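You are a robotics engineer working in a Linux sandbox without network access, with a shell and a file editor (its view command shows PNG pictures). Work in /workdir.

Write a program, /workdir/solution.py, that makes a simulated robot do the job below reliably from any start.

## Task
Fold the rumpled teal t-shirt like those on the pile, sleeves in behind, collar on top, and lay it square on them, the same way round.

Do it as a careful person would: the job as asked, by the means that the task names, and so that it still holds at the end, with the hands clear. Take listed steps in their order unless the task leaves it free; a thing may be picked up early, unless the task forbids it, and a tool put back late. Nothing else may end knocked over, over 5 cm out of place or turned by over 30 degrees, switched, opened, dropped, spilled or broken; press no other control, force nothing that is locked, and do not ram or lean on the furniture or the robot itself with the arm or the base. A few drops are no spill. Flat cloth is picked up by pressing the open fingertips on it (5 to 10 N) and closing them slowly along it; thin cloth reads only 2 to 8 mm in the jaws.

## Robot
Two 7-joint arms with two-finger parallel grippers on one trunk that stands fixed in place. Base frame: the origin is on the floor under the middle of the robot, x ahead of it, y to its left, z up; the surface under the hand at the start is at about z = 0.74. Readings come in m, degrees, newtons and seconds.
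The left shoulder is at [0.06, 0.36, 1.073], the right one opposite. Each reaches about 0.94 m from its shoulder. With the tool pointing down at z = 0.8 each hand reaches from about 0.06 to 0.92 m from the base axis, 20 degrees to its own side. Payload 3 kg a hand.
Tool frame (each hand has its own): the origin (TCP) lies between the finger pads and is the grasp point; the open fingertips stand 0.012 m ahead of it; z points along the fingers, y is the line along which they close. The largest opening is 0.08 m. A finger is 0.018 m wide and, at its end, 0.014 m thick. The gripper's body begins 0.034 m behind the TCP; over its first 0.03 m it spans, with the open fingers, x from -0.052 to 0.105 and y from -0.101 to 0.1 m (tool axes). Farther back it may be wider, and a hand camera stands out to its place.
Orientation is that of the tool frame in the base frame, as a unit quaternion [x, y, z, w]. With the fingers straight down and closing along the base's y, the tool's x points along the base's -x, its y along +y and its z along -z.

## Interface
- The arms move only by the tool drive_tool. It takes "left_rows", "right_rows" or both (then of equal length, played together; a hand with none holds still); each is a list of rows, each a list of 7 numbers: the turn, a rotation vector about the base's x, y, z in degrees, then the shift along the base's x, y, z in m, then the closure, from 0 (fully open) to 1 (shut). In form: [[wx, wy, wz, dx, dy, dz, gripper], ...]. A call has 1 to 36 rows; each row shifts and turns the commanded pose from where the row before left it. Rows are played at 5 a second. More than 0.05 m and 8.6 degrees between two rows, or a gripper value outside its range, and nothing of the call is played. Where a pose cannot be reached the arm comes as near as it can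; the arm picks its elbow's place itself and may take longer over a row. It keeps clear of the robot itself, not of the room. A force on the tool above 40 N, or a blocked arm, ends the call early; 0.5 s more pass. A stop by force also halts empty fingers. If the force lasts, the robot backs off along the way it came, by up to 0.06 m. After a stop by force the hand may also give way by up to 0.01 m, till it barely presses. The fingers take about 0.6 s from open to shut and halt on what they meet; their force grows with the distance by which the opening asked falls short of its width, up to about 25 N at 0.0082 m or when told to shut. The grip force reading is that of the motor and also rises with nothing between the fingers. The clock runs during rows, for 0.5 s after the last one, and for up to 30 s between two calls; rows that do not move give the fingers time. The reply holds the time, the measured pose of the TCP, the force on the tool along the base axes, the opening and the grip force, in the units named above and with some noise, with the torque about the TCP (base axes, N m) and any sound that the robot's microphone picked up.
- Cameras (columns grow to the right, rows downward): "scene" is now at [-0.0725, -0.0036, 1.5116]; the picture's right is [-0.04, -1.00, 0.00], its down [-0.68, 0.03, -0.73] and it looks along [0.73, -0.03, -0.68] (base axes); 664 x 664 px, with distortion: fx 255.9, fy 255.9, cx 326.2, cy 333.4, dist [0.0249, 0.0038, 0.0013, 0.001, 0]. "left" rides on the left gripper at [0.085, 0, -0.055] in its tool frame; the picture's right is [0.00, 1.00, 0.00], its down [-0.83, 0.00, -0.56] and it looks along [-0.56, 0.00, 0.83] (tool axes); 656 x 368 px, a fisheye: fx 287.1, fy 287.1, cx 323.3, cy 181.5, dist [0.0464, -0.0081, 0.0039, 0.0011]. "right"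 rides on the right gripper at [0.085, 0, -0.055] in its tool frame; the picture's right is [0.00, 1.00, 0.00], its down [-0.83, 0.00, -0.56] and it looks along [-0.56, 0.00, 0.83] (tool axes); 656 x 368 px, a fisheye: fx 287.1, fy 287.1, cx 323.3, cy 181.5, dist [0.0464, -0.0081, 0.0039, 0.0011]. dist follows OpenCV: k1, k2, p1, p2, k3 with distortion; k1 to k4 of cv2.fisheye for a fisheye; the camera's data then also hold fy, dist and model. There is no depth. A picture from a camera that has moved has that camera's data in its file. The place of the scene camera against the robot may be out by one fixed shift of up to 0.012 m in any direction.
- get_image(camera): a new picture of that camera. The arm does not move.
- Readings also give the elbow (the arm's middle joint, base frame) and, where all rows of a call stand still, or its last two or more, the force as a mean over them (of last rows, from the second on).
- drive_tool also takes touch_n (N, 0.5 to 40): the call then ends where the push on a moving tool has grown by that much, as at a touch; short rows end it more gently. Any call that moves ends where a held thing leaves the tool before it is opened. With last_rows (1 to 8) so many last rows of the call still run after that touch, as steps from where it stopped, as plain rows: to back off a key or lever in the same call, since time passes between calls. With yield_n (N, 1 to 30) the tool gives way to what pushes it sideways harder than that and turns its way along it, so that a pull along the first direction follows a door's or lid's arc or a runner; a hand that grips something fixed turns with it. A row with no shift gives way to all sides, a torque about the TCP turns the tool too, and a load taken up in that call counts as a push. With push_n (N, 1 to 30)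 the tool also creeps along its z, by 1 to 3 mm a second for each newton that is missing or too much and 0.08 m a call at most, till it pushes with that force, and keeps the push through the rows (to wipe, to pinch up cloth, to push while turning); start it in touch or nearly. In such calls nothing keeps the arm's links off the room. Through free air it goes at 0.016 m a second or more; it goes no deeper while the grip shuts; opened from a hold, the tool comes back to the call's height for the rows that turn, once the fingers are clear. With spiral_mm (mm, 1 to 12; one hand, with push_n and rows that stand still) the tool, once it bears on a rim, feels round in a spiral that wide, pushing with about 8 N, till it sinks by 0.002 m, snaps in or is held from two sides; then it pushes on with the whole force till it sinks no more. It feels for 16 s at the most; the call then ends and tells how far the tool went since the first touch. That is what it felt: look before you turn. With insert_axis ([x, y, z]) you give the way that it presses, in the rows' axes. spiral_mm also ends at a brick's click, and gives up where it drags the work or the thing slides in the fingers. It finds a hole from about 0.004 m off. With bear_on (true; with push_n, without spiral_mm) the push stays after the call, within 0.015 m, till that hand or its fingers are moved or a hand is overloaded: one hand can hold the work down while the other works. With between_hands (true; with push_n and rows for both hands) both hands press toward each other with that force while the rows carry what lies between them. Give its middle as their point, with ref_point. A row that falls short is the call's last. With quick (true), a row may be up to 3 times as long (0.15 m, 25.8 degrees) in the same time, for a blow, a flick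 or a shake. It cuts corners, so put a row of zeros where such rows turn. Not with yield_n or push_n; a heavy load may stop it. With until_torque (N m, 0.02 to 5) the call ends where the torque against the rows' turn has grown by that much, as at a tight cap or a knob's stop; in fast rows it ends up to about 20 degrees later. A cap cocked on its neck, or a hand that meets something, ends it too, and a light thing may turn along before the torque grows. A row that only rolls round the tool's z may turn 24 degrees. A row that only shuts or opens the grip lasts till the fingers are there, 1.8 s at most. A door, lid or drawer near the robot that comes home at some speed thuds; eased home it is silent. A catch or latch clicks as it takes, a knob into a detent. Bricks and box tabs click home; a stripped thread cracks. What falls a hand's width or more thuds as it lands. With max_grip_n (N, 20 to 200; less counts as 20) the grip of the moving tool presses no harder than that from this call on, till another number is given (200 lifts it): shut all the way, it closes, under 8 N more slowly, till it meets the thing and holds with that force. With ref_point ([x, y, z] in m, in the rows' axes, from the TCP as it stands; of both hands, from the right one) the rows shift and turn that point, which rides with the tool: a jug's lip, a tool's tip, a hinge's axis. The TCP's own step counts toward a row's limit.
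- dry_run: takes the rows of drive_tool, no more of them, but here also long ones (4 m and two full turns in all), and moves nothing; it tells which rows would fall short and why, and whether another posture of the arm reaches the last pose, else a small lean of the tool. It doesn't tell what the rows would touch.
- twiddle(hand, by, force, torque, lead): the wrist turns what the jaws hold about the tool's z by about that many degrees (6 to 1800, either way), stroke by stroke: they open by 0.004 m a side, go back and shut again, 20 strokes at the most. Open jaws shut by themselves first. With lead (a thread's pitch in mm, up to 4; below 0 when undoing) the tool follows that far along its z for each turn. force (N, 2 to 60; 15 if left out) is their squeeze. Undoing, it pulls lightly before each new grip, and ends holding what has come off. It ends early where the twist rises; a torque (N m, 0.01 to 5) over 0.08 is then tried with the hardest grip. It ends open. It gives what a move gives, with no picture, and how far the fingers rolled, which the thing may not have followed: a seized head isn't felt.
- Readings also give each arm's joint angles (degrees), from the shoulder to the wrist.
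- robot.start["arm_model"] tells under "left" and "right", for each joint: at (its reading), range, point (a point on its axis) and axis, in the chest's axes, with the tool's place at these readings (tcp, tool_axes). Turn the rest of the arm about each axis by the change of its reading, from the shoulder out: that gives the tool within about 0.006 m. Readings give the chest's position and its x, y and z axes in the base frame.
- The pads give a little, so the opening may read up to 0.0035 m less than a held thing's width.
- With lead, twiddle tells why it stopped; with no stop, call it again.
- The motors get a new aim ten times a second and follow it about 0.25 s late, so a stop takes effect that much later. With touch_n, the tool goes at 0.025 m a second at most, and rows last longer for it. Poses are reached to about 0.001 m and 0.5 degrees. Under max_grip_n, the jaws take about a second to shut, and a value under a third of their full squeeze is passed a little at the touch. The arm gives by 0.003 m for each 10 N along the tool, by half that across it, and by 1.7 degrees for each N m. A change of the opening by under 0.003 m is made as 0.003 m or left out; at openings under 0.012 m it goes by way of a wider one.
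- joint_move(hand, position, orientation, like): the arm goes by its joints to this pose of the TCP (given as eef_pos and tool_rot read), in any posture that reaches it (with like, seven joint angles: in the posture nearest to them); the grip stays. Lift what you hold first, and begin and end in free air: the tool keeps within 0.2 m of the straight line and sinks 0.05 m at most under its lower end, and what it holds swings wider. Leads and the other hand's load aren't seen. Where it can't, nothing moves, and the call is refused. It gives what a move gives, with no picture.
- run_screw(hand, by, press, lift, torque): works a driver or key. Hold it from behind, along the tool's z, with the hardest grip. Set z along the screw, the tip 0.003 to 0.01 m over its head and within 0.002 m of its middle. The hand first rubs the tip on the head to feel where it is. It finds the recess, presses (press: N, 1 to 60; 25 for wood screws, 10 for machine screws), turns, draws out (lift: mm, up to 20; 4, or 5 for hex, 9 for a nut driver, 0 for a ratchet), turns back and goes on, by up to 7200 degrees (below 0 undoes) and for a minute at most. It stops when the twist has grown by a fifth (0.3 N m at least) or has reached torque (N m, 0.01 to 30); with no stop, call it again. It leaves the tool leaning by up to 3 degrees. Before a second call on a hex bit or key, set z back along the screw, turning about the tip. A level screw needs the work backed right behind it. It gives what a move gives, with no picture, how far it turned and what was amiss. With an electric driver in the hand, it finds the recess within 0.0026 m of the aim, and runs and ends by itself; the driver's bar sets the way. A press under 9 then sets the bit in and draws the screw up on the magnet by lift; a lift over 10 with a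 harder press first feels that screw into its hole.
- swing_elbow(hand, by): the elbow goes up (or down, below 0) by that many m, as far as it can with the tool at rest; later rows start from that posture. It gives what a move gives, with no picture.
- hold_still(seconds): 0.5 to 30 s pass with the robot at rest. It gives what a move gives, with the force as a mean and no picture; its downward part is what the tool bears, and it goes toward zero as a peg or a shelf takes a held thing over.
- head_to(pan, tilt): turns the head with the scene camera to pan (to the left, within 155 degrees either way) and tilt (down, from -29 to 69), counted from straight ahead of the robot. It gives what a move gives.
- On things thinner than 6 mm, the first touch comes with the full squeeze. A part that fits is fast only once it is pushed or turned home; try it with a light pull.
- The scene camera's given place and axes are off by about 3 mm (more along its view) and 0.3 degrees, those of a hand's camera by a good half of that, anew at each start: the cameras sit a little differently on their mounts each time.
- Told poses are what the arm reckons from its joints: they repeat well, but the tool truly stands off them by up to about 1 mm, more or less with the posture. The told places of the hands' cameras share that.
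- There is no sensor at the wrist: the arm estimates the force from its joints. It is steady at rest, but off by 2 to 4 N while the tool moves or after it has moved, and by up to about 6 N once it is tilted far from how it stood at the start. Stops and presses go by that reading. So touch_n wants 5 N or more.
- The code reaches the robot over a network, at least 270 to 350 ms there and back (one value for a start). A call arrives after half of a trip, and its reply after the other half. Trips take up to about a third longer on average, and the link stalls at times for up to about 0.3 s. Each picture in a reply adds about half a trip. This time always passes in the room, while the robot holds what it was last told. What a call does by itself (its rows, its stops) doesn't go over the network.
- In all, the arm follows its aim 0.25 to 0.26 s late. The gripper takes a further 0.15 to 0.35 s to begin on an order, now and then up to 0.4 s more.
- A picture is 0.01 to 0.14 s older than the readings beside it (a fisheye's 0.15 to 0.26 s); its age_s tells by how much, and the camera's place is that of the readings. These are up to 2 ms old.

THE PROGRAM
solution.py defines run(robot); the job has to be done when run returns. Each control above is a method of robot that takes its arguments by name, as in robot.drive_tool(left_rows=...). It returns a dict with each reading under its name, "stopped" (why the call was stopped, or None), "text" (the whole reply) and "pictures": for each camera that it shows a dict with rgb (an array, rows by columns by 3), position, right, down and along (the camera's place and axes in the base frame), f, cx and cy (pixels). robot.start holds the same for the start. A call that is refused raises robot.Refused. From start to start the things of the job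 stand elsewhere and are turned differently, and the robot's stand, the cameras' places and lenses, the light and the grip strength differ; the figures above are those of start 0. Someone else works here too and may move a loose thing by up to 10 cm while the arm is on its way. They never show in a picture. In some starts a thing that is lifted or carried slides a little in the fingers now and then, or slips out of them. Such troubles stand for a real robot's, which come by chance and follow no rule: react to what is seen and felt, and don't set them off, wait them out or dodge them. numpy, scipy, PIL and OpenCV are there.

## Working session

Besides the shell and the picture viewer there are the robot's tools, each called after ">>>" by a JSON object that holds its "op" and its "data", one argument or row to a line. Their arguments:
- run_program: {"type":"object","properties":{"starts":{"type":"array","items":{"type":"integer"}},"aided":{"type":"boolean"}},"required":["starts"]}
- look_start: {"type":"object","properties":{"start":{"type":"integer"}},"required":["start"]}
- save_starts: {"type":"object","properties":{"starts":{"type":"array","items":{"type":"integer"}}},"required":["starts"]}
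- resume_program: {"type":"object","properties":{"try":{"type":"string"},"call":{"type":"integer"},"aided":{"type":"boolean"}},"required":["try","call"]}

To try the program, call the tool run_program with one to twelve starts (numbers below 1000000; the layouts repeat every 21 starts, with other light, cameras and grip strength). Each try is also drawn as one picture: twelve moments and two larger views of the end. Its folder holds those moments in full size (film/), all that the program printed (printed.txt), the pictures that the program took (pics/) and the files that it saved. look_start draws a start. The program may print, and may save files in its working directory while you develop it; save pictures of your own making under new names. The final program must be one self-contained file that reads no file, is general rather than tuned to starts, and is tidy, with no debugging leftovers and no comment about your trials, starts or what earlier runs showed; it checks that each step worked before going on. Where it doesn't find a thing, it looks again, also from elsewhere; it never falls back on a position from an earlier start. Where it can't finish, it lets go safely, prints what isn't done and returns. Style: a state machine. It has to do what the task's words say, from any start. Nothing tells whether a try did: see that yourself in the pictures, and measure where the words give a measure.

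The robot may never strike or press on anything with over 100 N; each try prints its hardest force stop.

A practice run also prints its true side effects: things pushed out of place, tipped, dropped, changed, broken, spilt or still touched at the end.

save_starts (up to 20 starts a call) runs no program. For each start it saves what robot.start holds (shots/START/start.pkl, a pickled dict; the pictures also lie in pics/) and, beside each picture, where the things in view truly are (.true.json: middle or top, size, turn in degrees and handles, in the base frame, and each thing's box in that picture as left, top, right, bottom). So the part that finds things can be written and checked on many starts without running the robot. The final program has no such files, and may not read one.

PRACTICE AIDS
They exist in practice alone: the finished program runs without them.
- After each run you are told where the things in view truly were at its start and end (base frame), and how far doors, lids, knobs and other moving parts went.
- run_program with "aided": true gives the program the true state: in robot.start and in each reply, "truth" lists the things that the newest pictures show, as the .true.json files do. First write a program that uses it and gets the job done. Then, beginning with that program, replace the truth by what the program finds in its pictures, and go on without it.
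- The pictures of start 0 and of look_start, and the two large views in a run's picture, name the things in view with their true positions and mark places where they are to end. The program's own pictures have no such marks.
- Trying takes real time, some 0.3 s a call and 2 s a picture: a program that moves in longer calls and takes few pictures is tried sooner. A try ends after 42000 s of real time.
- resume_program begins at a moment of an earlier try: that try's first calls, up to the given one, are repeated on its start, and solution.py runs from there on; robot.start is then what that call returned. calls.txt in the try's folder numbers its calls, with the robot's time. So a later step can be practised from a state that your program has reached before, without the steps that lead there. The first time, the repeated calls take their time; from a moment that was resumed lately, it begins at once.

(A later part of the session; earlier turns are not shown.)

```bash
cd /workdir; cat dev/src/c_arms.py; cat dev/src/z_dev.py; cat dev/lanes.py dev/vary.py
```

```text
# ---------------------------------------------------------------- moving
#
# A pose is [x, y, z, yaw, lean x, lean y, opening]: the tool points down, is turned by yaw
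# (0: camera toward the robot) and leans so that the fingers point along the lean (degrees).

XY, Z, YAW, LEAN, OPENING = slice(0, 2), 2, 3, slice(4, 6), 6
WIDE_OPEN = 0.08
TOUCH_Z = TABLE_Z + 0.015
POINT_DOWN = Rotation.from_quat([0, 1, 0, 0])
FULL_STRETCH = 0.703


class Interrupted(Exception):
    """A move did not go as planned."""


def pose(xy, z, yaw, lean=(0, 0), opening=0.0):
    return np.array([*xy, z, yaw, *lean, opening], float)


def changed(old, shift=(0, 0), up=0.0, turn=0.0, opening=None):
    new = old + [*shift, up, turn, 0, 0, 0]
    if opening is not None:
        new[OPENING] = opening
    return new


def leaning(lean):
    return Rotation.from_rotvec([lean[1], -lean[0], 0], degrees=True)


def rotation(p):
    return leaning(p[LEAN]) * Rotation.from_euler('z', p[YAW], degrees=True) * POINT_DOWN


def shoulder(hand):
    return np.array([0.06, 0.36 * SIDE[hand], 1.073])


def heading(hand, xy):
    return bearing(xy - shoulder(hand)[XY])


def fingers_axis(p):
    tilt = np.radians(length(p[LEAN]))
    return np.append(np.sin(tilt) * towards(0, p[LEAN]), -np.cos(tilt))


def wrist(p):
    return p[:3] - 0.207 * fingers_axis(p)


def stretch(hand, p):
    """Distance from the shoulder to the end of the forearm in this pose."""
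    axis, span = fingers_axis(p), wrist(p) - shoulder(hand)
    return np.hypot(span @ axis, length(span - (span @ axis) * axis) - 0.088)


def reaching(hand, xy, z, yaw, lean=(0, 0), opening=0.0):
    """A pose in the air that leans farther outward as far as the reach needs."""
    outward = unit(heading(hand, np.asarray(xy)))
    options = [pose(xy, z, yaw, lean + tilt * outward, opening) for tilt in range(0, 56, 2)]
    return min(options, key=lambda p: max(stretch(hand, p), FULL_STRETCH - 0.008))


def clearance(poses):
    """How far each wrist keeps from the other arm, seen from above; 0 where the arms cross."""
    gaps, beyond = [], []
    for hand in HANDS:
        own, base, other = wrist(poses[hand])[XY], shoulder(OTHER[hand])[XY], wrist(poses[OTHER[hand]])[XY]
        arm = towards(base, other)
        beside = SIDE[hand] * (own - base) @ left_of(arm)
        gaps.append(abs(beside) if (own - other) @ arm < 0 else length(own - other))
        beyond.append(beside < 0)
    return 0.0 if all(beyond) else min(gaps)


def rows_along(track):
    return [[*map(float, (rotation(b) * rotation(a).inv()).as_rotvec(degrees=True)), *map(float, b[:3] - a[:3]),
             float(np.clip(1 - b[OPENING] / WIDE_OPEN, 0, 1))] for a, b in zip(track, track[1:])]


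class Linkage:
    """The joints of one arm, to foresee where its elbow will go."""

    def __init__(self, model, chest):
        self.rest, self.limits = np.radians(model['at']), np.radians(model['range']).T
        self.points, self.axes = np.add(model['point'], chest), np.array(model['axis'])
        self.tcp, self.tool = np.add(model['tcp'], chest), Rotation.from_matrix(np.transpose(model['tool_axes']))

    def approach(self, postures, p):
        """One least step of each posture toward a pose, with the elbows and the misses before it."""
        turn, shift = Rotation.identity(len(postures)), np.zeros((len(postures), 3))
        points, axes = [], []
        for point, axis, angles in zip(self.points, self.axes, (postures - self.rest).T):
            points.append(turn.apply(point) + shift)
            axes.append(turn.apply(axis))
            step = Rotation.from_rotvec(axes[-1] * angles[:, None])
            turn, shift = step * turn, step.apply(shift - points[-1]) + points[-1]
        tcp = turn.apply(self.tcp) + shift
        effects = np.stack([np.hstack([np.cross(a, tcp - q), 0.3 * a]) for a, q in zip(axes, points)], -1)
        error = np.hstack([p[:3] - tcp, 0.3 * (rotation(p) * (turn * self.tool).inv()).as_rotvec()])
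        weights = np.linalg.solve(effects @ effects.transpose(0, 2, 1) + 1e-4 * np.eye(6), error[..., None])
        postures = np.clip(postures + (effects * weights).sum(1), *self.limits)
        return postures, points[3], np.linalg.norm(error, axis=1)

    def follow(self, postures, track):
        """For each posture: the elbow's places along a track, and the worst miss."""
        elbows, misses = [], []
        for p in track:
            postures, elbow, miss = self.approach(self.approach(postures, p)[0], p)
            elbows.append(elbow)
            misses.append(miss)
        return np.array(elbows), np.max(misses, 0)


class Arms:
    """Both arms, driven from pose to pose."""

    def __init__(self, robot):
        self.robot, self.reading = robot, robot.start
        self.links = {hand: Linkage(robot.start['arm_model'][hand], robot.start['chest position']) for hand in HANDS}
        self.elbow_limit = {'left': 0.39, 'right': 0.55}
        self.aim = {}
        for hand in HANDS:
            self.aim[hand] = pose((0, 0), 0, 0, opening=self.reading[hand + '_grip_width'])
            self.aim[hand] = self.measured(hand)

    def measured(self, hand):
        turned = Rotation.from_quat(self.reading[hand + '_tool_rot'])
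        axis = turned.apply([0, 0, 1])
        lean = np.degrees(np.arccos(np.clip(-axis[2], -1, 1))) * towards(0, axis[XY])
        yaw = bearing((leaning(lean).inv() * turned).apply([-1, 0, 0]))
        aim, position = self.aim[hand], self.reading[hand + '_eef_pos']
        return pose(position[:2], position[2], aim[YAW] + wrap(yaw - aim[YAW]), lean, aim[OPENING])

    def holds(self, hand):
        return self.aim[hand][OPENING] == 0 and self.reading[hand + '_grip_width'] > 0.0008

    def holding(self):
        return [hand for hand in HANDS if self.holds(hand)]

    def plan(self, legs):
        """The poses of each hand, row by row. A leg maps hands to poses, and 'step' to m a row."""
        tracks = {hand: [self.aim[hand]] for hand in HANDS if any(hand in leg for leg in legs)}
        for leg in legs:
            moves = {hand: leg.get(hand, track[-1]) - track[-1] for hand, track in tracks.items()}
            count = max(max(length(move[:3]) / leg.get('step', 0.049), length(move[3:6]) / 8.4)
                        for move in moves.values())
            count = max(leg.get('rows', 1), int(np.ceil(count - 1e-6)))
            for hand, track in tracks.items():
                track.extend(track[-1] + np.outer(np.arange(1, count + 1) / count, moves[hand]))
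        return tracks

    def play(self, tracks, **options):
        """Drives along the tracks and returns why that was stopped, or None."""
        for first in range(0, len(next(iter(tracks.values()))) - 1, 36):
            rows = {}
            for hand, track in tracks.items():
                part = track[first:first + 37]
                rows[hand + '_rows'] = rows_along(part)
                self.aim[hand] = changed(part[-1], opening=round(part[-1][OPENING], 4))
            self.reading = self.robot.drive_tool(**rows, **options)
            if self.reading['stopped']:
                self.aim.update({hand: self.measured(hand) for hand in tracks})
                return self.reading['stopped']
        return None

    def can_reach(self, *legs):
        """Whether the arms could go through these legs without falling short or meeting each other."""
        tracks = self.plan(legs)
        count = len(next(iter(tracks.values())))
        picks = np.unique(np.linspace(0, count - 1, 25).round().astype(int))
        rows = {hand + '_rows': rows_along([track[i] for i in picks]) for hand, track in tracks.items()}
        return 'every row is in reach' in self.robot.dry_run(**rows)['text']

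    def arrange_elbows(self, *legs, tight=False):
        """Swings the elbows, with the tools at rest in free air, so that they stay tucked in along these legs."""
        for hand, track in self.plan(legs).items():
            aim, inward = self.aim[hand], np.arange(-20, 71, 10)
            postures = np.tile(self.reading[hand + '_joint angles'], (len(inward) + 1, 1)).astype(float)
            postures[1:, [0, 2, 4]] = np.outer(inward, [0.65, -1, 0.6]) - [SIDE[hand] * heading(hand, aim[XY]), 0, 0]
            postures = np.radians(postures)
            for _ in range(8):
                postures = self.links[hand].approach(postures, aim)[0]
            elbows, misses = self.links[hand].follow(postures, track)
            spread = (SIDE[hand] * elbows[..., 1] + np.clip(0.5 * (elbows[..., 0] - 0.15), 0, 0.06)).max(0)
            excess = np.maximum(spread - (0 if tight else self.elbow_limit[hand]), 0)
            costs = 100 * excess + 30 * misses + np.abs(postures[:, 2])
            best = np.argmin(costs)
            if costs[best] < costs[0] - 0.5 and aim[Z] > TABLE_Z + 0.08:
                self.reading = self.robot.joint_move(hand=hand, position=aim[:3].tolist(),
                                                     orientation=rotation(aim).as_quat().tolist(),
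                                                     like=np.degrees(postures[best]).tolist())
                if self.reading['stopped']:
                    self.aim[hand] = self.measured(hand)
                    raise Interrupted(self.reading['stopped'])

    def move(self, *legs):
        """Moves leg by leg and makes sure that the hands arrive and keep what they hold."""
        tracks = self.plan(legs)
        carrying = [hand for hand in self.holding() if hand not in tracks or tracks[hand][-1][OPENING] < 1e-6]
        stopped = self.play(tracks)
        if stopped:
            raise Interrupted(stopped)
        for hand in tracks:
            aim, actual = self.aim[hand], self.measured(hand)
            miss = length(aim[:3] - actual[:3])
            if miss > 0.006 or length(aim[3:6] - actual[3:6]) > 3:
                self.aim[hand] = actual
            if miss > 0.025:
                raise Interrupted(f'the {hand} hand fell short by {miss:.3f} m')
        if not all(self.holds(hand) for hand in carrying):
            raise Interrupted('the cloth slipped out of the fingers')

    def pinch(self, hands, floor=TOUCH_Z):
        """Presses the open fingertips on the cloth below them and shuts them along it."""
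        for hand in hands:
            down = changed(self.aim[hand], up=floor - 0.008 - self.aim[hand][Z])
            self.play(self.plan([{hand: down, 'step': 0.005}]), touch_n=6)
        pressed = {hand: changed(self.aim[hand], up=-0.0015, turn=0.2, opening=0.75 * self.aim[hand][OPENING]) for hand in hands}
        shut = {hand: changed(pressed[hand], turn=0.6, opening=0) for hand in hands}
        rested = {hand: changed(shut[hand], turn=-0.8) for hand in hands}
        self.play(self.plan([pressed, {**shut, 'rows': 3}, {**rested, 'rows': 2}]))
        return all(self.holds(hand) for hand in hands)

    def releasing(self, poses, opening=0.03, shift=(0, 0)):
        """Legs that open the fingers at these poses and lift them clear of the cloth."""
        opened = {hand: changed(p, turn=0.6, opening=opening) for hand, p in poses.items()}
        return [{**opened, 'rows': 2},
                {**{hand: changed(p, shift, up=0.003) for hand, p in opened.items()}, 'rows': 2},
                {hand: changed(p, shift, up=0.06) for hand, p in opened.items()} | {'step': 0.03}]




# ======================= dev hooks
import json, time, traceback
LOG = open('log.txt', 'w')
def fmt(x):
    if isinstance(x, (float, np.floating)): return '%.4g' % x
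    if isinstance(x, np.ndarray): return str(np.round(x, 3).tolist()).replace(' ', '')
    if isinstance(x, (list, tuple)): return '(' + ' '.join(map(fmt, x)) + ')'
    return str(x)
def log(*a): print(*map(fmt, a), file=LOG, flush=True)
class Proxy:
    def __init__(s, r):
        s.r = r; s.start = r.start; s.Refused = r.Refused; s.n = 0; s.t0 = time.time(); s.tag = ''; s.last = r.start
    def __getattr__(s, name):
        def call(**kw):
            R = getattr(s.r, name)(**kw); s.n += 1
            if name == 'get_image':
                t = R.get('truth') or []; t = t['things'] if isinstance(t, dict) else t
                c = kw['camera']; p = R['pictures'][c]; nm = 'p%03d_%s_%s' % (s.n, s.tag, c)
                cv2.imwrite(nm + '.png', np.ascontiguousarray(p['rgb'][..., ::-1]))
                json.dump({**{k: (v.tolist() if hasattr(v, 'tolist') else v) for k, v in p.items() if k != 'rgb'},
                           'truth': [o for o in t if 'shirt' in o['name']], 'hands': {h: list(map(float, s.last[h + '_eef_pos'])) for h in HANDS}}, open(nm + '.json', 'w'))
                log('   c%d pic %s' % (s.n, nm), [o['lies_open'] for o in t if 'lies_open' in o])
            elif name == 'dry_run':
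                if 'every row is in reach' not in R['text']: log('dry c%d' % s.n, R['text'][:220])
            elif 'time' in R:
                s.last = R
                log('   c%d t=%.1f r=%.0f' % (s.n, R['time'], time.time() - s.t0), ' '.join('%s%s F%s w%.1f' % (h[0], fmt(np.array(R[h + '_eef_pos'])), fmt(np.round(R[h + '_ft_force']).astype(int)), 1000 * R[h + '_grip_width']) for h in HANDS), 'q3 %.0f %.0f ey %.2f' % (R['left_joint angles'][2], R['right_joint angles'][2], R['left_elbow'][1]), name[:5] if name != 'drive_tool' else '',
                    'TOUCH' if 'changed by as much' in (R['stopped'] or '') else (R['stopped'] or '')[:200], R['text'].split('time:')[0][:250].replace('\n', ' ') if 'short' in R['text'] else '')
            return R
        return call
class DevJob(Job):
    def note(s, *w):
        log(*w)
        if w[0] == 'state': s.robot.tag = w[1] if w[1] != 'inspect' else s.stage.replace(' ', '')
        if w[0] in PICS:
            s.robot.tag = w[0]
            for c in PICS[w[0]]: s.picture(c)
    def choose(s):
        t = s.arms.reading['time']; nxt = super().choose()
        if nxt and nxt.__name__ in ('take_tip', 'take_side') and t > LOOSE_LIMIT: log('CAP'); return None
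        return nxt
LOOSE_LIMIT = 170
PICS = {"hang": ["scene"], "lifted": ["scene"], "over": ["scene"]}
def run(robot):
    vary(lane(robot))
    try: DevJob(Proxy(robot)).run()
    except Exception: log(traceback.format_exc()); print('CRASH')
LANES={(0.51, 0.32, 1.01, 0.55, -0.14, 1.06): 0, (0.43, 0.31, 1.07, 0.5, -0.17, 1.0): 1, (0.59, 0.24, 1.08, 0.65, -0.24, 1.08): 2, (0.54, 0.36, 1.05, 0.51, -0.13, 1.03): 3, (0.45, 0.25, 1.03, 0.6, -0.12, 1.05): 4, (0.57, 0.37, 1.04, 0.55, -0.13, 1.02): 5, (0.5, 0.35, 1.05, 0.64, -0.11, 1.07): 6, (0.58, 0.26, 1.07, 0.57, -0.22, 1.05): 7, (0.64, 0.25, 1.02, 0.56, -0.23, 1.02): 8, (0.6, 0.34, 1.08, 0.53, -0.26, 1.09): 9, (0.49, 0.17, 1.08, 0.65, -0.22, 1.03): 10, (0.47, 0.24, 1.02, 0.66, -0.21, 1.05): 11, (0.47, 0.25, 1.05, 0.62, -0.14, 1.04): 12, (0.57, 0.26, 1.06, 0.62, -0.2, 1.0): 13, (0.47, 0.27, 1.04, 0.62, -0.23, 1.0): 14, (0.52, 0.23, 1.07, 0.59, -0.24, 1.03): 15, (0.48, 0.25, 1.1, 0.5, -0.18, 1.09): 16, (0.56, 0.21, 1.01, 0.53, -0.27, 1.08): 17, (0.49, 0.29, 1.04, 0.64, -0.13, 1.01): 18, (0.52, 0.39, 1.09, 0.52, -0.09, 1.0): 19, (0.51, 0.25, 1.08, 0.56, -0.15, 1.07): 20, (0.48, 0.21, 1.07, 0.59, -0.2, 1.08): 21, (0.5, 0.29, 1.03, 0.66, -0.22, 1.04): 22, (0.61, 0.34, 1.0, 0.57, -0.24, 1.04): 42}
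def lane(robot):
    v=np.array(list(robot.start['left_eef_pos'])+list(robot.start['right_eef_pos']))
    return min(LANES.items(),key=lambda kv:np.linalg.norm(np.array(kv[0])-v))[1]
def vary(k):
    G = globals()
    V = dict(TIME_LIMIT=330, ROUGH_SLOPE=(45, 30)[k in (1, 4, 5, 6, 9, 11)], HALF_ARCH=(0.15, 0.11)[k % 2],
             PACKET_OPENING=(0.04, 0.06, 0.03)[k % 3], PACKET_LEAN=(22, 8)[k in (2, 8, 3, 4, 10)], PACKET_DRAG=(0.02, 0.05)[k // 2 % 2])
    G.update(V); log('lane', k, V)
```

```bash
cd /workdir; cat dev/src/d_job.py
```

```text
# ---------------------------------------------------------------- the job

CUFF_HOLD = np.array([0.233, 0.122])
HEM_HOLD = np.array([0.142, 0.420])
HANG_SPAN = 0.295
ROUGH_SLOPE = 45
ROUGH_DRIFT = 0.06
ROUGH_INSET = 0.014
TIP_OPENING = 0.04
SIDE_OPENING = 0.035
FAR_CREASE_LOSS = 0.012
NEAR_CREASE_LOSS = 0.019
HEM_NARROWER = 0.004
HALF_ARCH = 0.15
PACKET_OPENING = 0.04
PACKET_LEAN = 22
PACKET_DRAG = 0.02
PACKET_RELEASE = 0.03
LONG_HOLD = 0.42
TIME_LIMIT = 700


def arch(start, end, z_start, z_end, height):
    """Places (xy, z) over which a held edge is turned from start to end."""
    return [(start + share * (end - start), z_start + share * (z_end - z_start) + rise * height)
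            for share, rise in ((0.15, 0.5), (0.5, 1.0), (0.8, 0.5), (1.0, 0.0))]


def raised(poses, height):
    return {hand: changed(p, up=height) for hand, p in poses.items()}


def on_fold(middle, z, facing, span, ahead=0, opening=0.0):
    """Both hands on a fold that runs across the bearing it faces. They lean toward each other, the nearer more."""
    poses = {}
    for hand in HANDS:
        outward = SIDE[hand] * left_of(unit(facing))
        lean = ahead * unit(facing) - (20 - 10 * outward[0]) * outward
        poses[hand] = reaching(hand, middle + span / 2 * outward, z, facing - 90 * SIDE[hand], lean, opening)
    return poses


class Job:
    """A state machine: each state is a method that returns the next one."""

    def __init__(self, robot):
        self.robot, self.arms = robot, Arms(robot)
        self.pile, self.pile_top, self.pile_print = None, None, None
        self.home = None
        self.near, self.right = None, None
        self.shirt = None
        self.stage = 'loose'
        self.trailed = 0
        self.passes = 0
        self.setbacks = 0

    def run(self):
        state = self.survey
        while state:
            self.note('state', state.__name__)
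            try:
                state = state()
            except (Interrupted, self.robot.Refused) as why:
                self.note('interrupted', why)
                state = self.recover

    def note(self, *words):
        pass

    # ---- helpers

    @property
    def left(self):
        """The left end of the free part of the mat."""
        return self.pile.corners()[:, 1].min()

    @property
    def middle(self):
        return (self.left + self.right) / 2

    @property
    def width(self):
        """The width to which the shirt is folded."""
        return self.pile.width - 0.002

    @property
    def parking(self):
        """Where the fold of the finished shirt waits while the pile is fetched."""
        return np.array([self.near + 0.02, max(self.right + 0.13, -0.15)])

    def picture(self, camera):
        return self.robot.get_image(camera=camera)['pictures'][camera]

    def resting(self, hand):
        y = self.home.centre[1] - 0.155 if hand == 'left' else -0.34
        return pose((self.near - 0.02, y), 1.0, -SIDE[hand] * 50, opening=WIDE_OPEN)

    def aside(self):
        """A pose of the right hand that hides nothing on the mat."""
        return changed(self.resting('right'), (-0.08, -0.18))

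    def looking(self, y):
        return pose((self.near + 0.11, y), 1.1, 0, (-8, 0), WIDE_OPEN)

    def free_cloth(self, picture, z):
        """The largest piece of cloth beside the pile, or None."""
        view = TopView(picture, z)
        free = ~view.shadow(self.pile.corners(0.012), self.pile_top) & (GRID[..., 1] > self.right - 0.03)
        return next(iter(view.cloths(free)), None)

    def look_at_pile(self, centre):
        look = {'left': pose(centre - [0.01, 0.03], 1.05, 0, (-8, 0), WIDE_OPEN)}
        self.arms.arrange_elbows(look)
        self.arms.move(look | ({'right': self.resting('right')} if self.home else {}), {})
        return self.picture('left')

    def measure_pile(self, picture, guess):
        """Takes the pile's place from a picture, and tells whether it shows near the guess."""
        stack = find_stack([cloth for cloth in TopView(picture, self.pile_top - 0.018).cloths()
                            if length(cloth.centre - guess) < 0.15])
        if stack:
            self.pile = as_folded_shirt(stack)
            self.pile_print = TopView(picture, self.pile_top - 0.01).print_near(self.pile.centre, 0.1)
            self.note('pile', self.pile.centre, bearing(self.pile.axis), self.pile.widths, self.pile.length, 'print', self.pile_print, self.pile_top)
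        return stack is not None

    def clear_of_pile(self, p):
        body = p[:3] + rotation(p).apply([[x, y, -0.034] for x, y in ((0.105, 0), (0, 0.1), (0, -0.1))])
        beside = np.abs((body[:, XY] - self.pile.centre) @ np.array([self.pile.axis, self.pile.across]).T)
        over = (beside < np.array([self.pile.length, self.pile.width]) / 2 + 0.005).all(1)
        return not (over & (body[:, Z] < self.pile_top + 0.006)).any()

    def above_pile(self, p):
        while not self.clear_of_pile(p):
            p = changed(p, up=0.004)
        return p

    def pinch_options(self, hand, point, pleat, opening):
        """(cost, pose) of the ways to pinch at a point, with the pleat running along a bearing."""
        ahead = heading(hand, point)
        options = []
        for yaw in wrap(pleat) + np.arange(-390, 391, 15):
            if -190 < SIDE[hand] * (yaw - ahead) < 100:
                for tilt in (0, 10, 19, -14, -27):
                    p = pose(point, TOUCH_Z, yaw, tilt * unit(yaw), opening)
                    if stretch(hand, p) < FULL_STRETCH and self.clear_of_pile(p):
                        askew = abs(wrap(2 * (yaw - pleat))) / 2
                        options.append((askew + 0.25 * abs(yaw - ahead + 40 * SIDE[hand]) + 0.3 * abs(tilt), p))
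        return sorted(options, key=lambda option: option[0])

    def pair_options(self, targets):
        """(cost, poses) of the ways in which both hands pinch their (point, pleat), the cheapest first."""
        left, right = (self.pinch_options(hand, *targets[hand], SIDE_OPENING)[:30] for hand in HANDS)
        options = []
        for left_cost, left_pose in left:
            for right_cost, right_pose in right:
                poses = {'left': left_pose, 'right': right_pose}
                gap = clearance(poses)
                if gap > 0.14:
                    options.append((left_cost + right_cost + 600 * max(0, 0.22 - gap), poses))
        return sorted(options, key=lambda option: option[0])

    def on_mat(self, point, inward):
        """A point to pinch, moved into the cloth until there is table under it."""
        for _ in range(10):
            if point[0] > self.near - 0.004 and point[1] > self.right + 0.004:
                break
            point = point + 0.005 * inward
        return point

    def get_ready(self, poses, onward=(), before=()):
        """Sets the elbows for a pinch and what follows it, and tells whether all of that is in reach."""
        legs = [*before, raised(poses, 0.07), poses, *onward]
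        self.arms.arrange_elbows(*legs)
        return self.arms.can_reach(*legs)

    def grab(self, poses, height=0.022, before=()):
        """Brings the hands over the poses and pinches there."""
        self.arms.move(*before, raised(poses, height + 0.05), raised(poses, height))
        if not self.arms.pinch(list(poses), min(p[Z] for p in poses.values())):
            self.arms.move(*self.arms.releasing({hand: self.arms.aim[hand] for hand in poses}))
            raise Interrupted('the fingers missed the cloth')
        self.stage = 'loose'

    def carry(self, facing, floor, foot, axis, level):
        """Lifts the folded shirt by the ends of its fold from the height floor, and lays it front up on level.

        Its front faces the bearing facing once it hangs. Tells whether that was in reach."""
        box, inset = self.box, PACKET_OPENING / 2 - 0.006
        hold, end = box.foot + inset * box.axis, foot + (inset + 0.004) * axis
        span, drop = box.widths[0] - 0.036, box.length - 0.015
        goal = facing + wrap(bearing(axis) - facing)
        high = max(floor, level) + drop + 0.025
        over = hold + 0.06 * box.axis
        grip = on_fold(hold, floor + 0.015, facing, span, opening=PACKET_OPENING)
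        lift = [on_fold(hold, floor + 0.045, facing, span) | {'step': 0.015},
                on_fold(over, high, facing, span) | {'step': 0.035}]
        turn = [on_fold(over, high, step, span) for step in np.linspace(facing, goal, int(abs(goal - facing) / 25) + 2)[1:]]
        turn += [on_fold(end + (drop + PACKET_DRAG) * axis, level + drop + 0.025, goal, span, PACKET_LEAN) | {'step': 0.03}]
        last = on_fold(end, level + 0.03, goal, span, PACKET_LEAN)
        lay = [{'rows': 2}, on_fold(end + 0.03 * axis, level + 0.04, goal, span, PACKET_LEAN) | {'step': 0.03},
               last | {'step': 0.015}]
        self.note('carry', grip['left'], grip['right'], turn[-1]['left'], turn[-1]['right'])
        for before in ([], [{hand: self.resting(hand) for hand in HANDS}]):
            if self.get_ready(grip, lift + turn + lay, before):
                self.grab(grip, 0.035, before)
                self.arms.move(*lift)
                self.note('lifted')
                self.arms.move(*turn)
                self.note('over')
                self.arms.move(*lay, *self.arms.releasing(last, PACKET_RELEASE, -0.01 * axis))
                return True
        return False

    def push_pile(self, goal, side, lean, gap):
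        """Slides the pile with the open fingers of the left hand against its left (1) or right (-1) side."""
        def beside(centre, box, gap, z, step):
            xy = centre + side * (box.width / 2 + gap) * box.across
            yaw = bearing(box.axis) + side * box.flare - 90
            return {'left': pose(xy, z, yaw, lean * box.across, WIDE_OPEN), 'step': step}

        pile, home, low = self.pile, self.home, TOUCH_Z + 0.004
        over = beside(pile.centre, pile, -0.12 if side > 0 else gap + 0.02, 0.89, 0.049)
        legs = [beside(pile.centre, pile, gap + 0.016, 0.86, 0.04), beside(pile.centre, pile, gap + 0.016, low, 0.025),
                beside(pile.centre, pile, gap - 0.006, low, 0.006), beside(goal, home, gap, low, 0.018),
                beside(goal, home, gap + 0.02, low, 0.01), beside(goal, home, gap + 0.02, 0.87, 0.04)]
        self.arms.move(over)
        self.arms.arrange_elbows(*legs, tight=side > 0)
        self.arms.move(*legs)

    # ---- states

    def survey(self):
        """Finds the pile, the shirt and the edges of the mat."""
        for x, y in ((0.64, 0.08), (0.6, 0.18), (0.6, -0.05)):
            self.arms.move({'left': pose((x, y), 1.1, 0, (-8, 0), WIDE_OPEN),
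                            'right': pose((0.5, -0.35), 1.02, 50, opening=WIDE_OPEN)}, {})
            overview = self.picture('left')
            cloths = [cloth for cloth in TopView(overview, TABLE_Z + 0.02).cloths() if cloth.area > 0.02]
            stack = find_stack(cloths)
            if stack is None or len(cloths) < 2:
                continue
            edges = find_mat(TopView(overview, TABLE_Z), next(cloth for cloth in cloths if cloth is not stack))
            if edges is None:
                continue
            self.near, self.right = edges
            self.arms.elbow_limit['left'] = stack.centre[1] - 0.055
            close = self.look_at_pile(stack.centre)
            height = print_height([overview, close], stack.centre)
            if height is None:
                continue
            self.pile_top = height + 0.01
            if self.measure_pile(close, stack.centre):
                self.note('mat', edges)
                self.home = self.pile
                return self.inspect
        print('Not done: the shirt and its pile were not found.')
        return None

    def inspect(self):
        """Looks at the shirt from above with the hands out of the way."""
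        if self.stage == 'turned':
            hand, looks = 'right', {'left': self.resting('left'), 'right': self.looking(self.parking[1])}
        else:
            right = self.aside() if self.stage in ('strip', 'packet') else self.resting('right')
            hand, looks = 'left', {'left': self.looking(max(self.middle, 0.0)), 'right': right}
        self.arms.move(looks, {})
        picture = self.picture(hand)
        self.shirt = self.free_cloth(picture, TABLE_Z + {'strip': 0.008, 'packet': 0.012, 'turned': 0.008}.get(self.stage, 0.005))
        pile_stays = hand == 'right' or TopView(picture, self.pile_top - 0.01).print_near(self.pile_print, 0.015) is not None
        if self.shirt is None or not pile_stays:
            self.note('lost', pile_stays)
            self.setbacks += 1
            return self.survey if self.setbacks < 9 else None
        return self.choose

    def choose(self):
        """Goes on with the next step if the last one came out well, else opens the shirt out again."""
        if self.arms.reading['time'] > TIME_LIMIT:
            print('Not done: the shirt could not be folded in time.')
            return None
        self.note('stage', self.stage, 'area', self.shirt.area, 'print', self.shirt.shows_print)
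        if self.stage == 'turned' and self.packet_is_neat(self.home.axis):
            return self.fetch_pile if self.pile is self.home else self.lay_on_pile
        if self.pile is not self.home:
            return self.return_pile
        if self.stage == 'packet' and self.packet_is_neat(self.box.axis):
            return self.turn_over
        if self.stage == 'strip' and self.strip_is_neat():
            return self.fold_in_half
        self.sides = find_sides(self.shirt)
        if not self.sides and self.stage == 'spread':
            self.sides = side_of_triangle(self.shirt)
        self.note('sides', [(s.cuff, s.hem, s.whole) for s in self.sides])
        if self.stage == 'one side' and self.one_side_is_folded():
            return self.fold_near_side
        return self.take_side if self.sides and self.passes < 6 else self.take_tip

    def take_tip(self):
        """Picks the shirt up by the part that sticks out most."""
        outline = self.shirt.outline
        for tip in outline[np.argsort(-np.linalg.norm(outline - self.shirt.centre, axis=1))[::5]]:
            inward = self.shirt.inward(tip)
            point = self.on_mat(tip + 0.018 * inward, inward)
            options = [(cost - 100 * SIDE[hand] * (point[1] - self.middle), hand, p) for hand in HANDS
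                       for cost, p in self.pinch_options(hand, point, bearing(inward), 0.05)[:1]]
            if options:
                break
        else:
            print('Not done: the shirt is out of reach.')
            return None
        _, self.lead, p = min(options, key=lambda option: option[0])
        make_way = [{'left': self.resting('left'), 'right': changed(p, up=0.22)}] if self.lead == 'right' else []
        self.arms.arrange_elbows(*make_way, {self.lead: p})
        self.grab({self.lead: p}, 0.035, make_way)
        self.trailed = self.passes = 0
        return self.trail
< truncated lines 318-322 >
...], -SIDE[lead] * 60
        start = np.array([self.near + 0.06, self.middle - 0.19 * side])
        end = np.array([min(self.near + 0.3, 0.85), self.middle + 0.26 * side])
        look = {free: self.looking(self.middle - 0.12 * side)}
        release = self.arms.releasing({free: aim[free]}) if aim[free][Z] < 0.9 else [{}]
        self.arms.move(*release[:-1], release[-1] | {lead: changed(aim[lead], up=0.09), 'step': 0.04})
        legs = [{lead: changed(aim[lead], up=0.1), free: self.resting(free)},
                {lead: reaching(lead, start, 1.25, yaw), free: changed(self.resting(free), (-0.08, 0))},
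                {lead: reaching(lead, start + 0.75 * (end - start), 0.84, yaw)},
                {lead: reaching(lead, end, 0.8, yaw), free: self.resting(free)}, look, {}]
        self.arms.arrange_elbows(*legs)
        self.arms.move(*legs)
        self.trailed += 1
        for _ in range(3):
            shirt = self.free_cloth(self.picture(free), TABLE_Z + 0.005)
            if shirt is None:
                break
            tip = shirt.farthest_from(end)
            inward = shirt.inward(tip)
            point = self.on_mat(tip + 0.016 * inward, inward)
            options = [p for _, p in self.pinch_options(free, point, bearing(inward), TIP_OPENING)
                       if clearance({lead: aim[lead], free: p}) > 0.2]
            self.note('length', length(point - end))
            poses = next(({free: p} for p in options[:4] if self.get_ready({free: p})), None)
            if poses is None:
                break
            self.arms.move(raised(poses, 0.072), raised(poses, 0.022))
            if self.arms.pinch([free]):
                self.lead, self.span = free, length(point - end)
                return self.spread if self.span > LONG_HOLD or self.trailed >= 4 else self.trail
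            self.arms.move(*self.arms.releasing({free: aim[free]}), look, {})
        return self.recover

    def spread(self):
        """Stretches the shirt between both hands and draws it over the table's edge onto the mat."""
        y, gap, far = max(0.02, self.right + 0.27), self.near - 0.08, min(self.near + 0.305, 0.832)

        def both(x, z, span, yaw):
            return {hand: reaching(hand, (x, y + SIDE[hand] * span / 2), z, -SIDE[hand] * yaw) for hand in HANDS}

        self.arms.move(raised(self.arms.aim, 0.1))
        legs = [both(gap + 0.16, 1.12, self.span - 0.02, 70), both(gap, 1.14, self.span - 0.02, 70)]
        self.arms.arrange_elbows(*legs, both(gap, 0.8, self.span + 0.04, 70), both(far, 0.785, self.span + 0.04, 40))
        self.arms.move(*legs)
        self.arms.play(self.arms.plan([both(gap, 1.14, self.span + 0.08, 70) | {'step': 0.005}]), touch_n=5)
        span = self.arms.aim['left'][1] - self.arms.aim['right'][1] - 0.01
        self.note('span', self.span, span)
        slack = both(far, 0.772, span - 0.03, 40)
        self.arms.move(both(gap - 0.04, 0.85, span, 70), both(self.near - 0.02, 0.79, span, 70),
                       both(self.near + 0.2, 0.785, span, 60), both(far, 0.785, span, 40), slack,
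                       *self.arms.releasing(slack))
        self.stage = 'spread'
        return self.inspect

    def is_rough(self, side):
        """Whether the hem's corner of a side lies doubled, so that the shirt cannot come out smooth from it."""
        return self.stage == 'spread' or not side.whole

    def side_targets(self, side):
        """Where to pinch the sleeve and the hem of one side, and how the pleats shall run."""
        down = towards(side.frame.to_table(ARMPIT), side.hem)
        corners = ((side.cuff, 0.018, -side.frame.out),
                   (side.hem, ROUGH_INSET if self.is_rough(side) else 0.02, self.shirt.inward(side.hem)))
        return [(self.on_mat(corner + inset * inward, inward), bearing(down)) for corner, inset, inward in corners]

    def take_side(self):
        """Pinches a sleeve and the hem's corner below it."""
        options = []
        for side in self.sides:
            cuff, hem = self.side_targets(side)
            for hand in HANDS:
                crossed = -300 * SIDE[hand] * (cuff[0][1] - hem[0][1])
                for cost, poses in self.pair_options({hand: cuff, OTHER[hand]: hem})[:40]:
                    camera_inside = unit(poses[OTHER[hand]][YAW]) @ (hem[0] - cuff[0]) > 0
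                    options.append((cost + crossed + 30 * camera_inside, hand, self.is_rough(side), poses))
        for cost, self.sleeve_hand, self.rough, poses in sorted(options, key=lambda option: option[0])[:12]:
            self.note('try', cost, self.sleeve_hand, self.rough, poses['left'], poses['right'], clearance(poses))
            if self.get_ready(poses):
                self.grab(poses)
                self.passes += 1
                return self.fold_far_side
        return self.take_tip

    def fold_far_side(self):
        """Draws the shirt flat onto the mat by one side, and turns that side over.

        A doubled hem hangs lowest at first, so that it drops open."""
        aim, sleeve, hem = self.arms.aim, self.sleeve_hand, OTHER[self.sleeve_hand]
        yaws = {}
        for hand in HANDS:
            twist = aim[hand][YAW] - bearing(aim[OTHER[hand]][XY] - aim[hand][XY])
            yaws[hand] = -SIDE[hand] * (90 if abs(wrap(twist)) < 120 else -70)
        y = max(0.02, self.right + 0.29) if sleeve == 'right' else 0.02
        gap, centre = self.near - 0.1, max(self.near + 0.225, 0.76)
        crease = centre + self.width / 2 + FAR_CREASE_LOSS
        lead = CUFF_HOLD[0] - HEM_HOLD[0]
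        level = min(HANG_SPAN, length(aim[sleeve][XY] - aim[hem][XY]) - 0.005) if self.rough else HANG_SPAN
        hanging, dip = 0.93 * np.hypot(level, lead) * unit(ROUGH_SLOPE) if self.rough else (level, lead)
        drift = ROUGH_DRIFT * self.rough * SIDE[hem]

        def both(hem_x, hem_z, sleeve_x, sleeve_z, lean=0, span=level, shift=0.0):
            return {hand: reaching(hand, (x, y + shift + SIDE[hand] * span / 2), z, yaws[hand], (lean, 0))
                    for hand, x, z in ((hem, hem_x, hem_z), (sleeve, sleeve_x, sleeve_z))}

        hang = [both(self.near + 0.05, 1.22 - dip, self.near + 0.05, 1.22, span=hanging, shift=drift / 2),
                both(gap, 1.26 - dip, gap, 1.26, span=hanging, shift=drift)]
        draw = [both(gap - 0.02, 0.86, gap - 0.02, 0.86 + (dip + lead) / 2, span=(hanging + level) / 2, shift=drift),
                both(self.near - 0.01, 0.8, self.near + 0.075, 0.85, shift=drift), both(centre + 0.01, 0.8, centre + 0.09, 0.84),
                both(centre + 0.115, 0.82, centre + 0.12, 0.945) | {'step': 0.035}]
        self.arms.move(raised(aim, 0.08))
        self.arms.arrange_elbows(*hang, *draw)
        self.arms.move(*hang)
        self.note('hang')
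        self.arms.move(*draw)
        seen = self.free_cloth(self.picture('scene'), TABLE_Z + 0.005)
        face_up = seen is not None and seen.shows_print
        self.note('face up', face_up, 'yaws', yaws, 'sleeve', sleeve)
        end = both(2 * (crease - HEM_NARROWER) - centre - HEM_HOLD[0], 0.768, 2 * crease - centre - CUFF_HOLD[0], 0.768, 14)
        self.arms.move(both(crease - 0.01, 0.8, crease - 0.015, 0.875, 14) | {'step': 0.03},
                       end | {'step': 0.03}, *self.arms.releasing(end, shift=(-0.01, 0)))
        self.stage = 'loose' if face_up or self.rough else 'one side'
        return self.inspect

    def one_side_is_folded(self):
        """Whether the near half lies flat, back up, and the far side's crease runs straight beside the neck."""
        for side in self.sides:
            if side.frame.out[0] > -0.8 or self.shirt.shows_print:
                continue
            misfit, frame = WHOLE_SIDE.refit(self.shirt, side.frame)
            out, down = frame.to_shirt(self.shirt.points).T
            line, wavy = edge_line(down, out, 0.05, 0.39, -1)
            offsets = -np.polyval(line, [0.05, 0.39])
            self.note('one side', 'misfit', misfit, 'crease', offsets, 'wavy', wavy, 'hem', frame.to_shirt(side.hem), 'cuff', frame.to_shirt(side.cuff), 'origin', frame.origin, bearing(frame.down))
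            if misfit < 0.008 and np.abs(offsets - self.width / 2).max() < 0.04 and wavy < 0.025 and frame.to_shirt(side.hem)[1] > 0.405:
                ends = frame.to_table([[np.polyval(line, v), v] for v in (0.0, HEM[1])])
                along = towards(*ends)
                self.side = side
                self.crease = Frame(ends[0], along, left_of(along) * np.sign(left_of(along) @ frame.out))
                return True
        return False

    def fold_near_side(self):
        """Draws the shirt to the near edge of the mat and turns its near side over."""
        self.collar_way = way = -np.sign(self.crease.down[1])
        sleeve = 'left' if way > 0 else 'right'
        targets = dict(zip((sleeve, OTHER[sleeve]), self.side_targets(self.side)))
        hem_y = min(-0.13, self.left - 0.04 - HEM[1]) if way > 0 else max(0.2, self.right + 0.03 + HEM[1])
        far_x = max(self.near + 0.012, 0.545) + self.width
        goal = Frame(np.array([far_x, hem_y + way * HEM[1]]), np.array([0, -way]), np.array([-1, 0]))
        places = {}
        for hand, (point, _) in targets.items():
            held = self.crease.to_shirt(point)
            flap = held[0] - self.width - NEAR_CREASE_LOSS + (0 if hand == sleeve else 2 * HEM_NARROWER)
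            start, end = goal.to_table(held), goal.to_table(held - [2 * flap, 0])
            places[hand] = [(point - [0.008, 0], 0.763), (start, 0.765)] + arch(start, end, 0.76, 0.772, 0.85 * flap)
            self.note(hand, 'held', held, 'flap', flap)
        for _, poses in self.pair_options(targets)[:8]:
            legs = [{hand: self.above_pile(reaching(hand, *places[hand][i], poses[hand][YAW])) for hand in HANDS}
                    | {'step': step} for i, step in enumerate((0.01, 0.035, 0.04, 0.04, 0.04, 0.04))]
            self.note('try', poses['left'], poses['right'], clearance(poses))
            if self.get_ready(poses, legs):
                self.grab(poses)
                self.arms.move(*legs, *self.arms.releasing({hand: legs[-1][hand] for hand in HANDS}, shift=(0.01, 0)))
                self.stage = 'strip'
                return self.inspect
        return self.take_side

    def strip_is_neat(self):
        self.box = box = Oblong(self.shirt, np.array([0, self.collar_way]))
        self.note('strip', 'centre', box.centre, bearing(box.axis), 'widths', box.widths, 'length', box.length, 'wavy', box.wavy, 'skew', box.skew, 'notch', box.notch)
        return np.abs(box.widths - self.width).max() < 0.06 and abs(box.length - HEM[1]) < 0.05

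    def fold_in_half(self):
        """Carries the middle of the hem over to the collar."""
        box = self.box
        point = box.foot + (SIDE_OPENING / 2 - 0.004) * box.axis
        fold = box.foot + (box.length - self.pile.length + 0.012) * box.axis
        end = 2 * fold - point - 0.015 * box.axis
        places = zip(arch(point, end, 0.765, 0.785, HALF_ARCH), (0, 10, 25, 28), (0.025, 0.04, 0.04, 0.03))
        places = [(xy, z, -tilt * box.axis, step) for (xy, z), tilt, step in places]
        for _, grip in self.pinch_options('left', point, bearing(box.across), SIDE_OPENING)[:4]:
            legs = [{'left': self.above_pile(reaching('left', xy, z, grip[YAW], lean)), 'step': step}
                    for xy, z, lean, step in places]
            self.note('half', grip, legs[-1]['left'])
            if self.get_ready({'left': grip}, legs):
                self.grab({'left': grip}, 0.03)
                self.arms.move(*legs, *self.arms.releasing({'left': legs[-1]['left']}, shift=0.012 * box.axis))
                self.stage = 'packet'
                return self.inspect
        return self.take_tip

    def packet_is_neat(self, axis):
        self.box = box = Oblong(self.shirt, axis)
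        self.note('packet', 'foot', box.foot, bearing(box.axis), 'widths', box.widths, 'length', box.length, 'wavy', box.wavy, 'skew', box.skew, 'fill', box.fill, 'notch', box.notch)
        return abs(box.width - self.width) < 0.06 and abs(box.length - self.pile.length) < 0.06

    def turn_over(self):
        """Lays the folded shirt down front up, the same way round as the pile, on the right of the mat."""
        if not self.carry(bearing(-self.box.axis), TABLE_Z, self.parking, self.home.axis, TABLE_Z):
            return self.take_tip
        self.stage = 'turned'
        return self.inspect

    def fetch_pile(self):
        """Slides the pile to where both hands reach it."""
        if not self.measure_pile(self.look_at_pile(self.pile.centre), self.pile.centre):
            raise Interrupted('the pile is not in view')
        self.home = self.pile
        goal = np.array([max(self.near + 0.11, 0.66), self.parking[1] + 0.3])
        self.push_pile(goal, 1, 10, 0.011)
        if not self.measure_pile(self.look_at_pile(goal), goal):
            raise Interrupted('the pile is not in view')
        return self.inspect

    def lay_on_pile(self):
        """Lays the folded shirt on the pile."""
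        pile = self.pile
        foot = pile.foot + (pile.length - self.box.length) / 2 * pile.axis
        if not self.carry(bearing(self.box.axis), TABLE_Z, foot, pile.axis, self.pile_top):
            self.stage = 'loose'
            return self.return_pile
        self.stage = 'laid'
        self.look_at_pile(pile.centre)
        return self.return_pile

    def return_pile(self):
        """Slides the pile back to where it stood."""
        self.arms.move({'right': self.resting('right')})
        self.push_pile(self.home.centre, -1, 40, 0.014)
        self.pile = self.home
        return self.verify if self.stage == 'laid' else self.inspect

    def verify(self):
        self.look_at_pile(self.pile.centre)
        self.arms.move({'left': self.looking(self.middle + 0.1)}, {})
        self.picture('left')
        return None

    def recover(self):
        """Puts down over the mat whatever is held, opens the hands and starts again from a look."""
        arms = self.arms
        holding = arms.holding()
        if any(arms.aim[hand][0] < self.near + 0.1 or arms.aim[hand][Z] > 0.85 for hand in holding):
            shift = np.array([self.near + 0.22, self.middle]) - np.mean([arms.aim[hand][XY] for hand in holding], 0)
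            places = {hand: arms.aim[hand][XY] + shift for hand in holding}
            for z in (1.0, 0.82):
                arms.play(arms.plan([{hand: reaching(hand, places[hand], z, arms.aim[hand][YAW]) if hand in holding
                                      else self.resting(hand) for hand in HANDS}]))
        low = {hand: arms.aim[hand] for hand in HANDS if arms.aim[hand][Z] < 0.9}
        if low:
            arms.play(arms.plan(arms.releasing(low)))
        self.setbacks += 1
        if self.setbacks > 8:
            print('Not done: too many setbacks.')
            return None
        return self.inspect if self.pile else self.survey


def run(robot):
    Job(robot).run()
```

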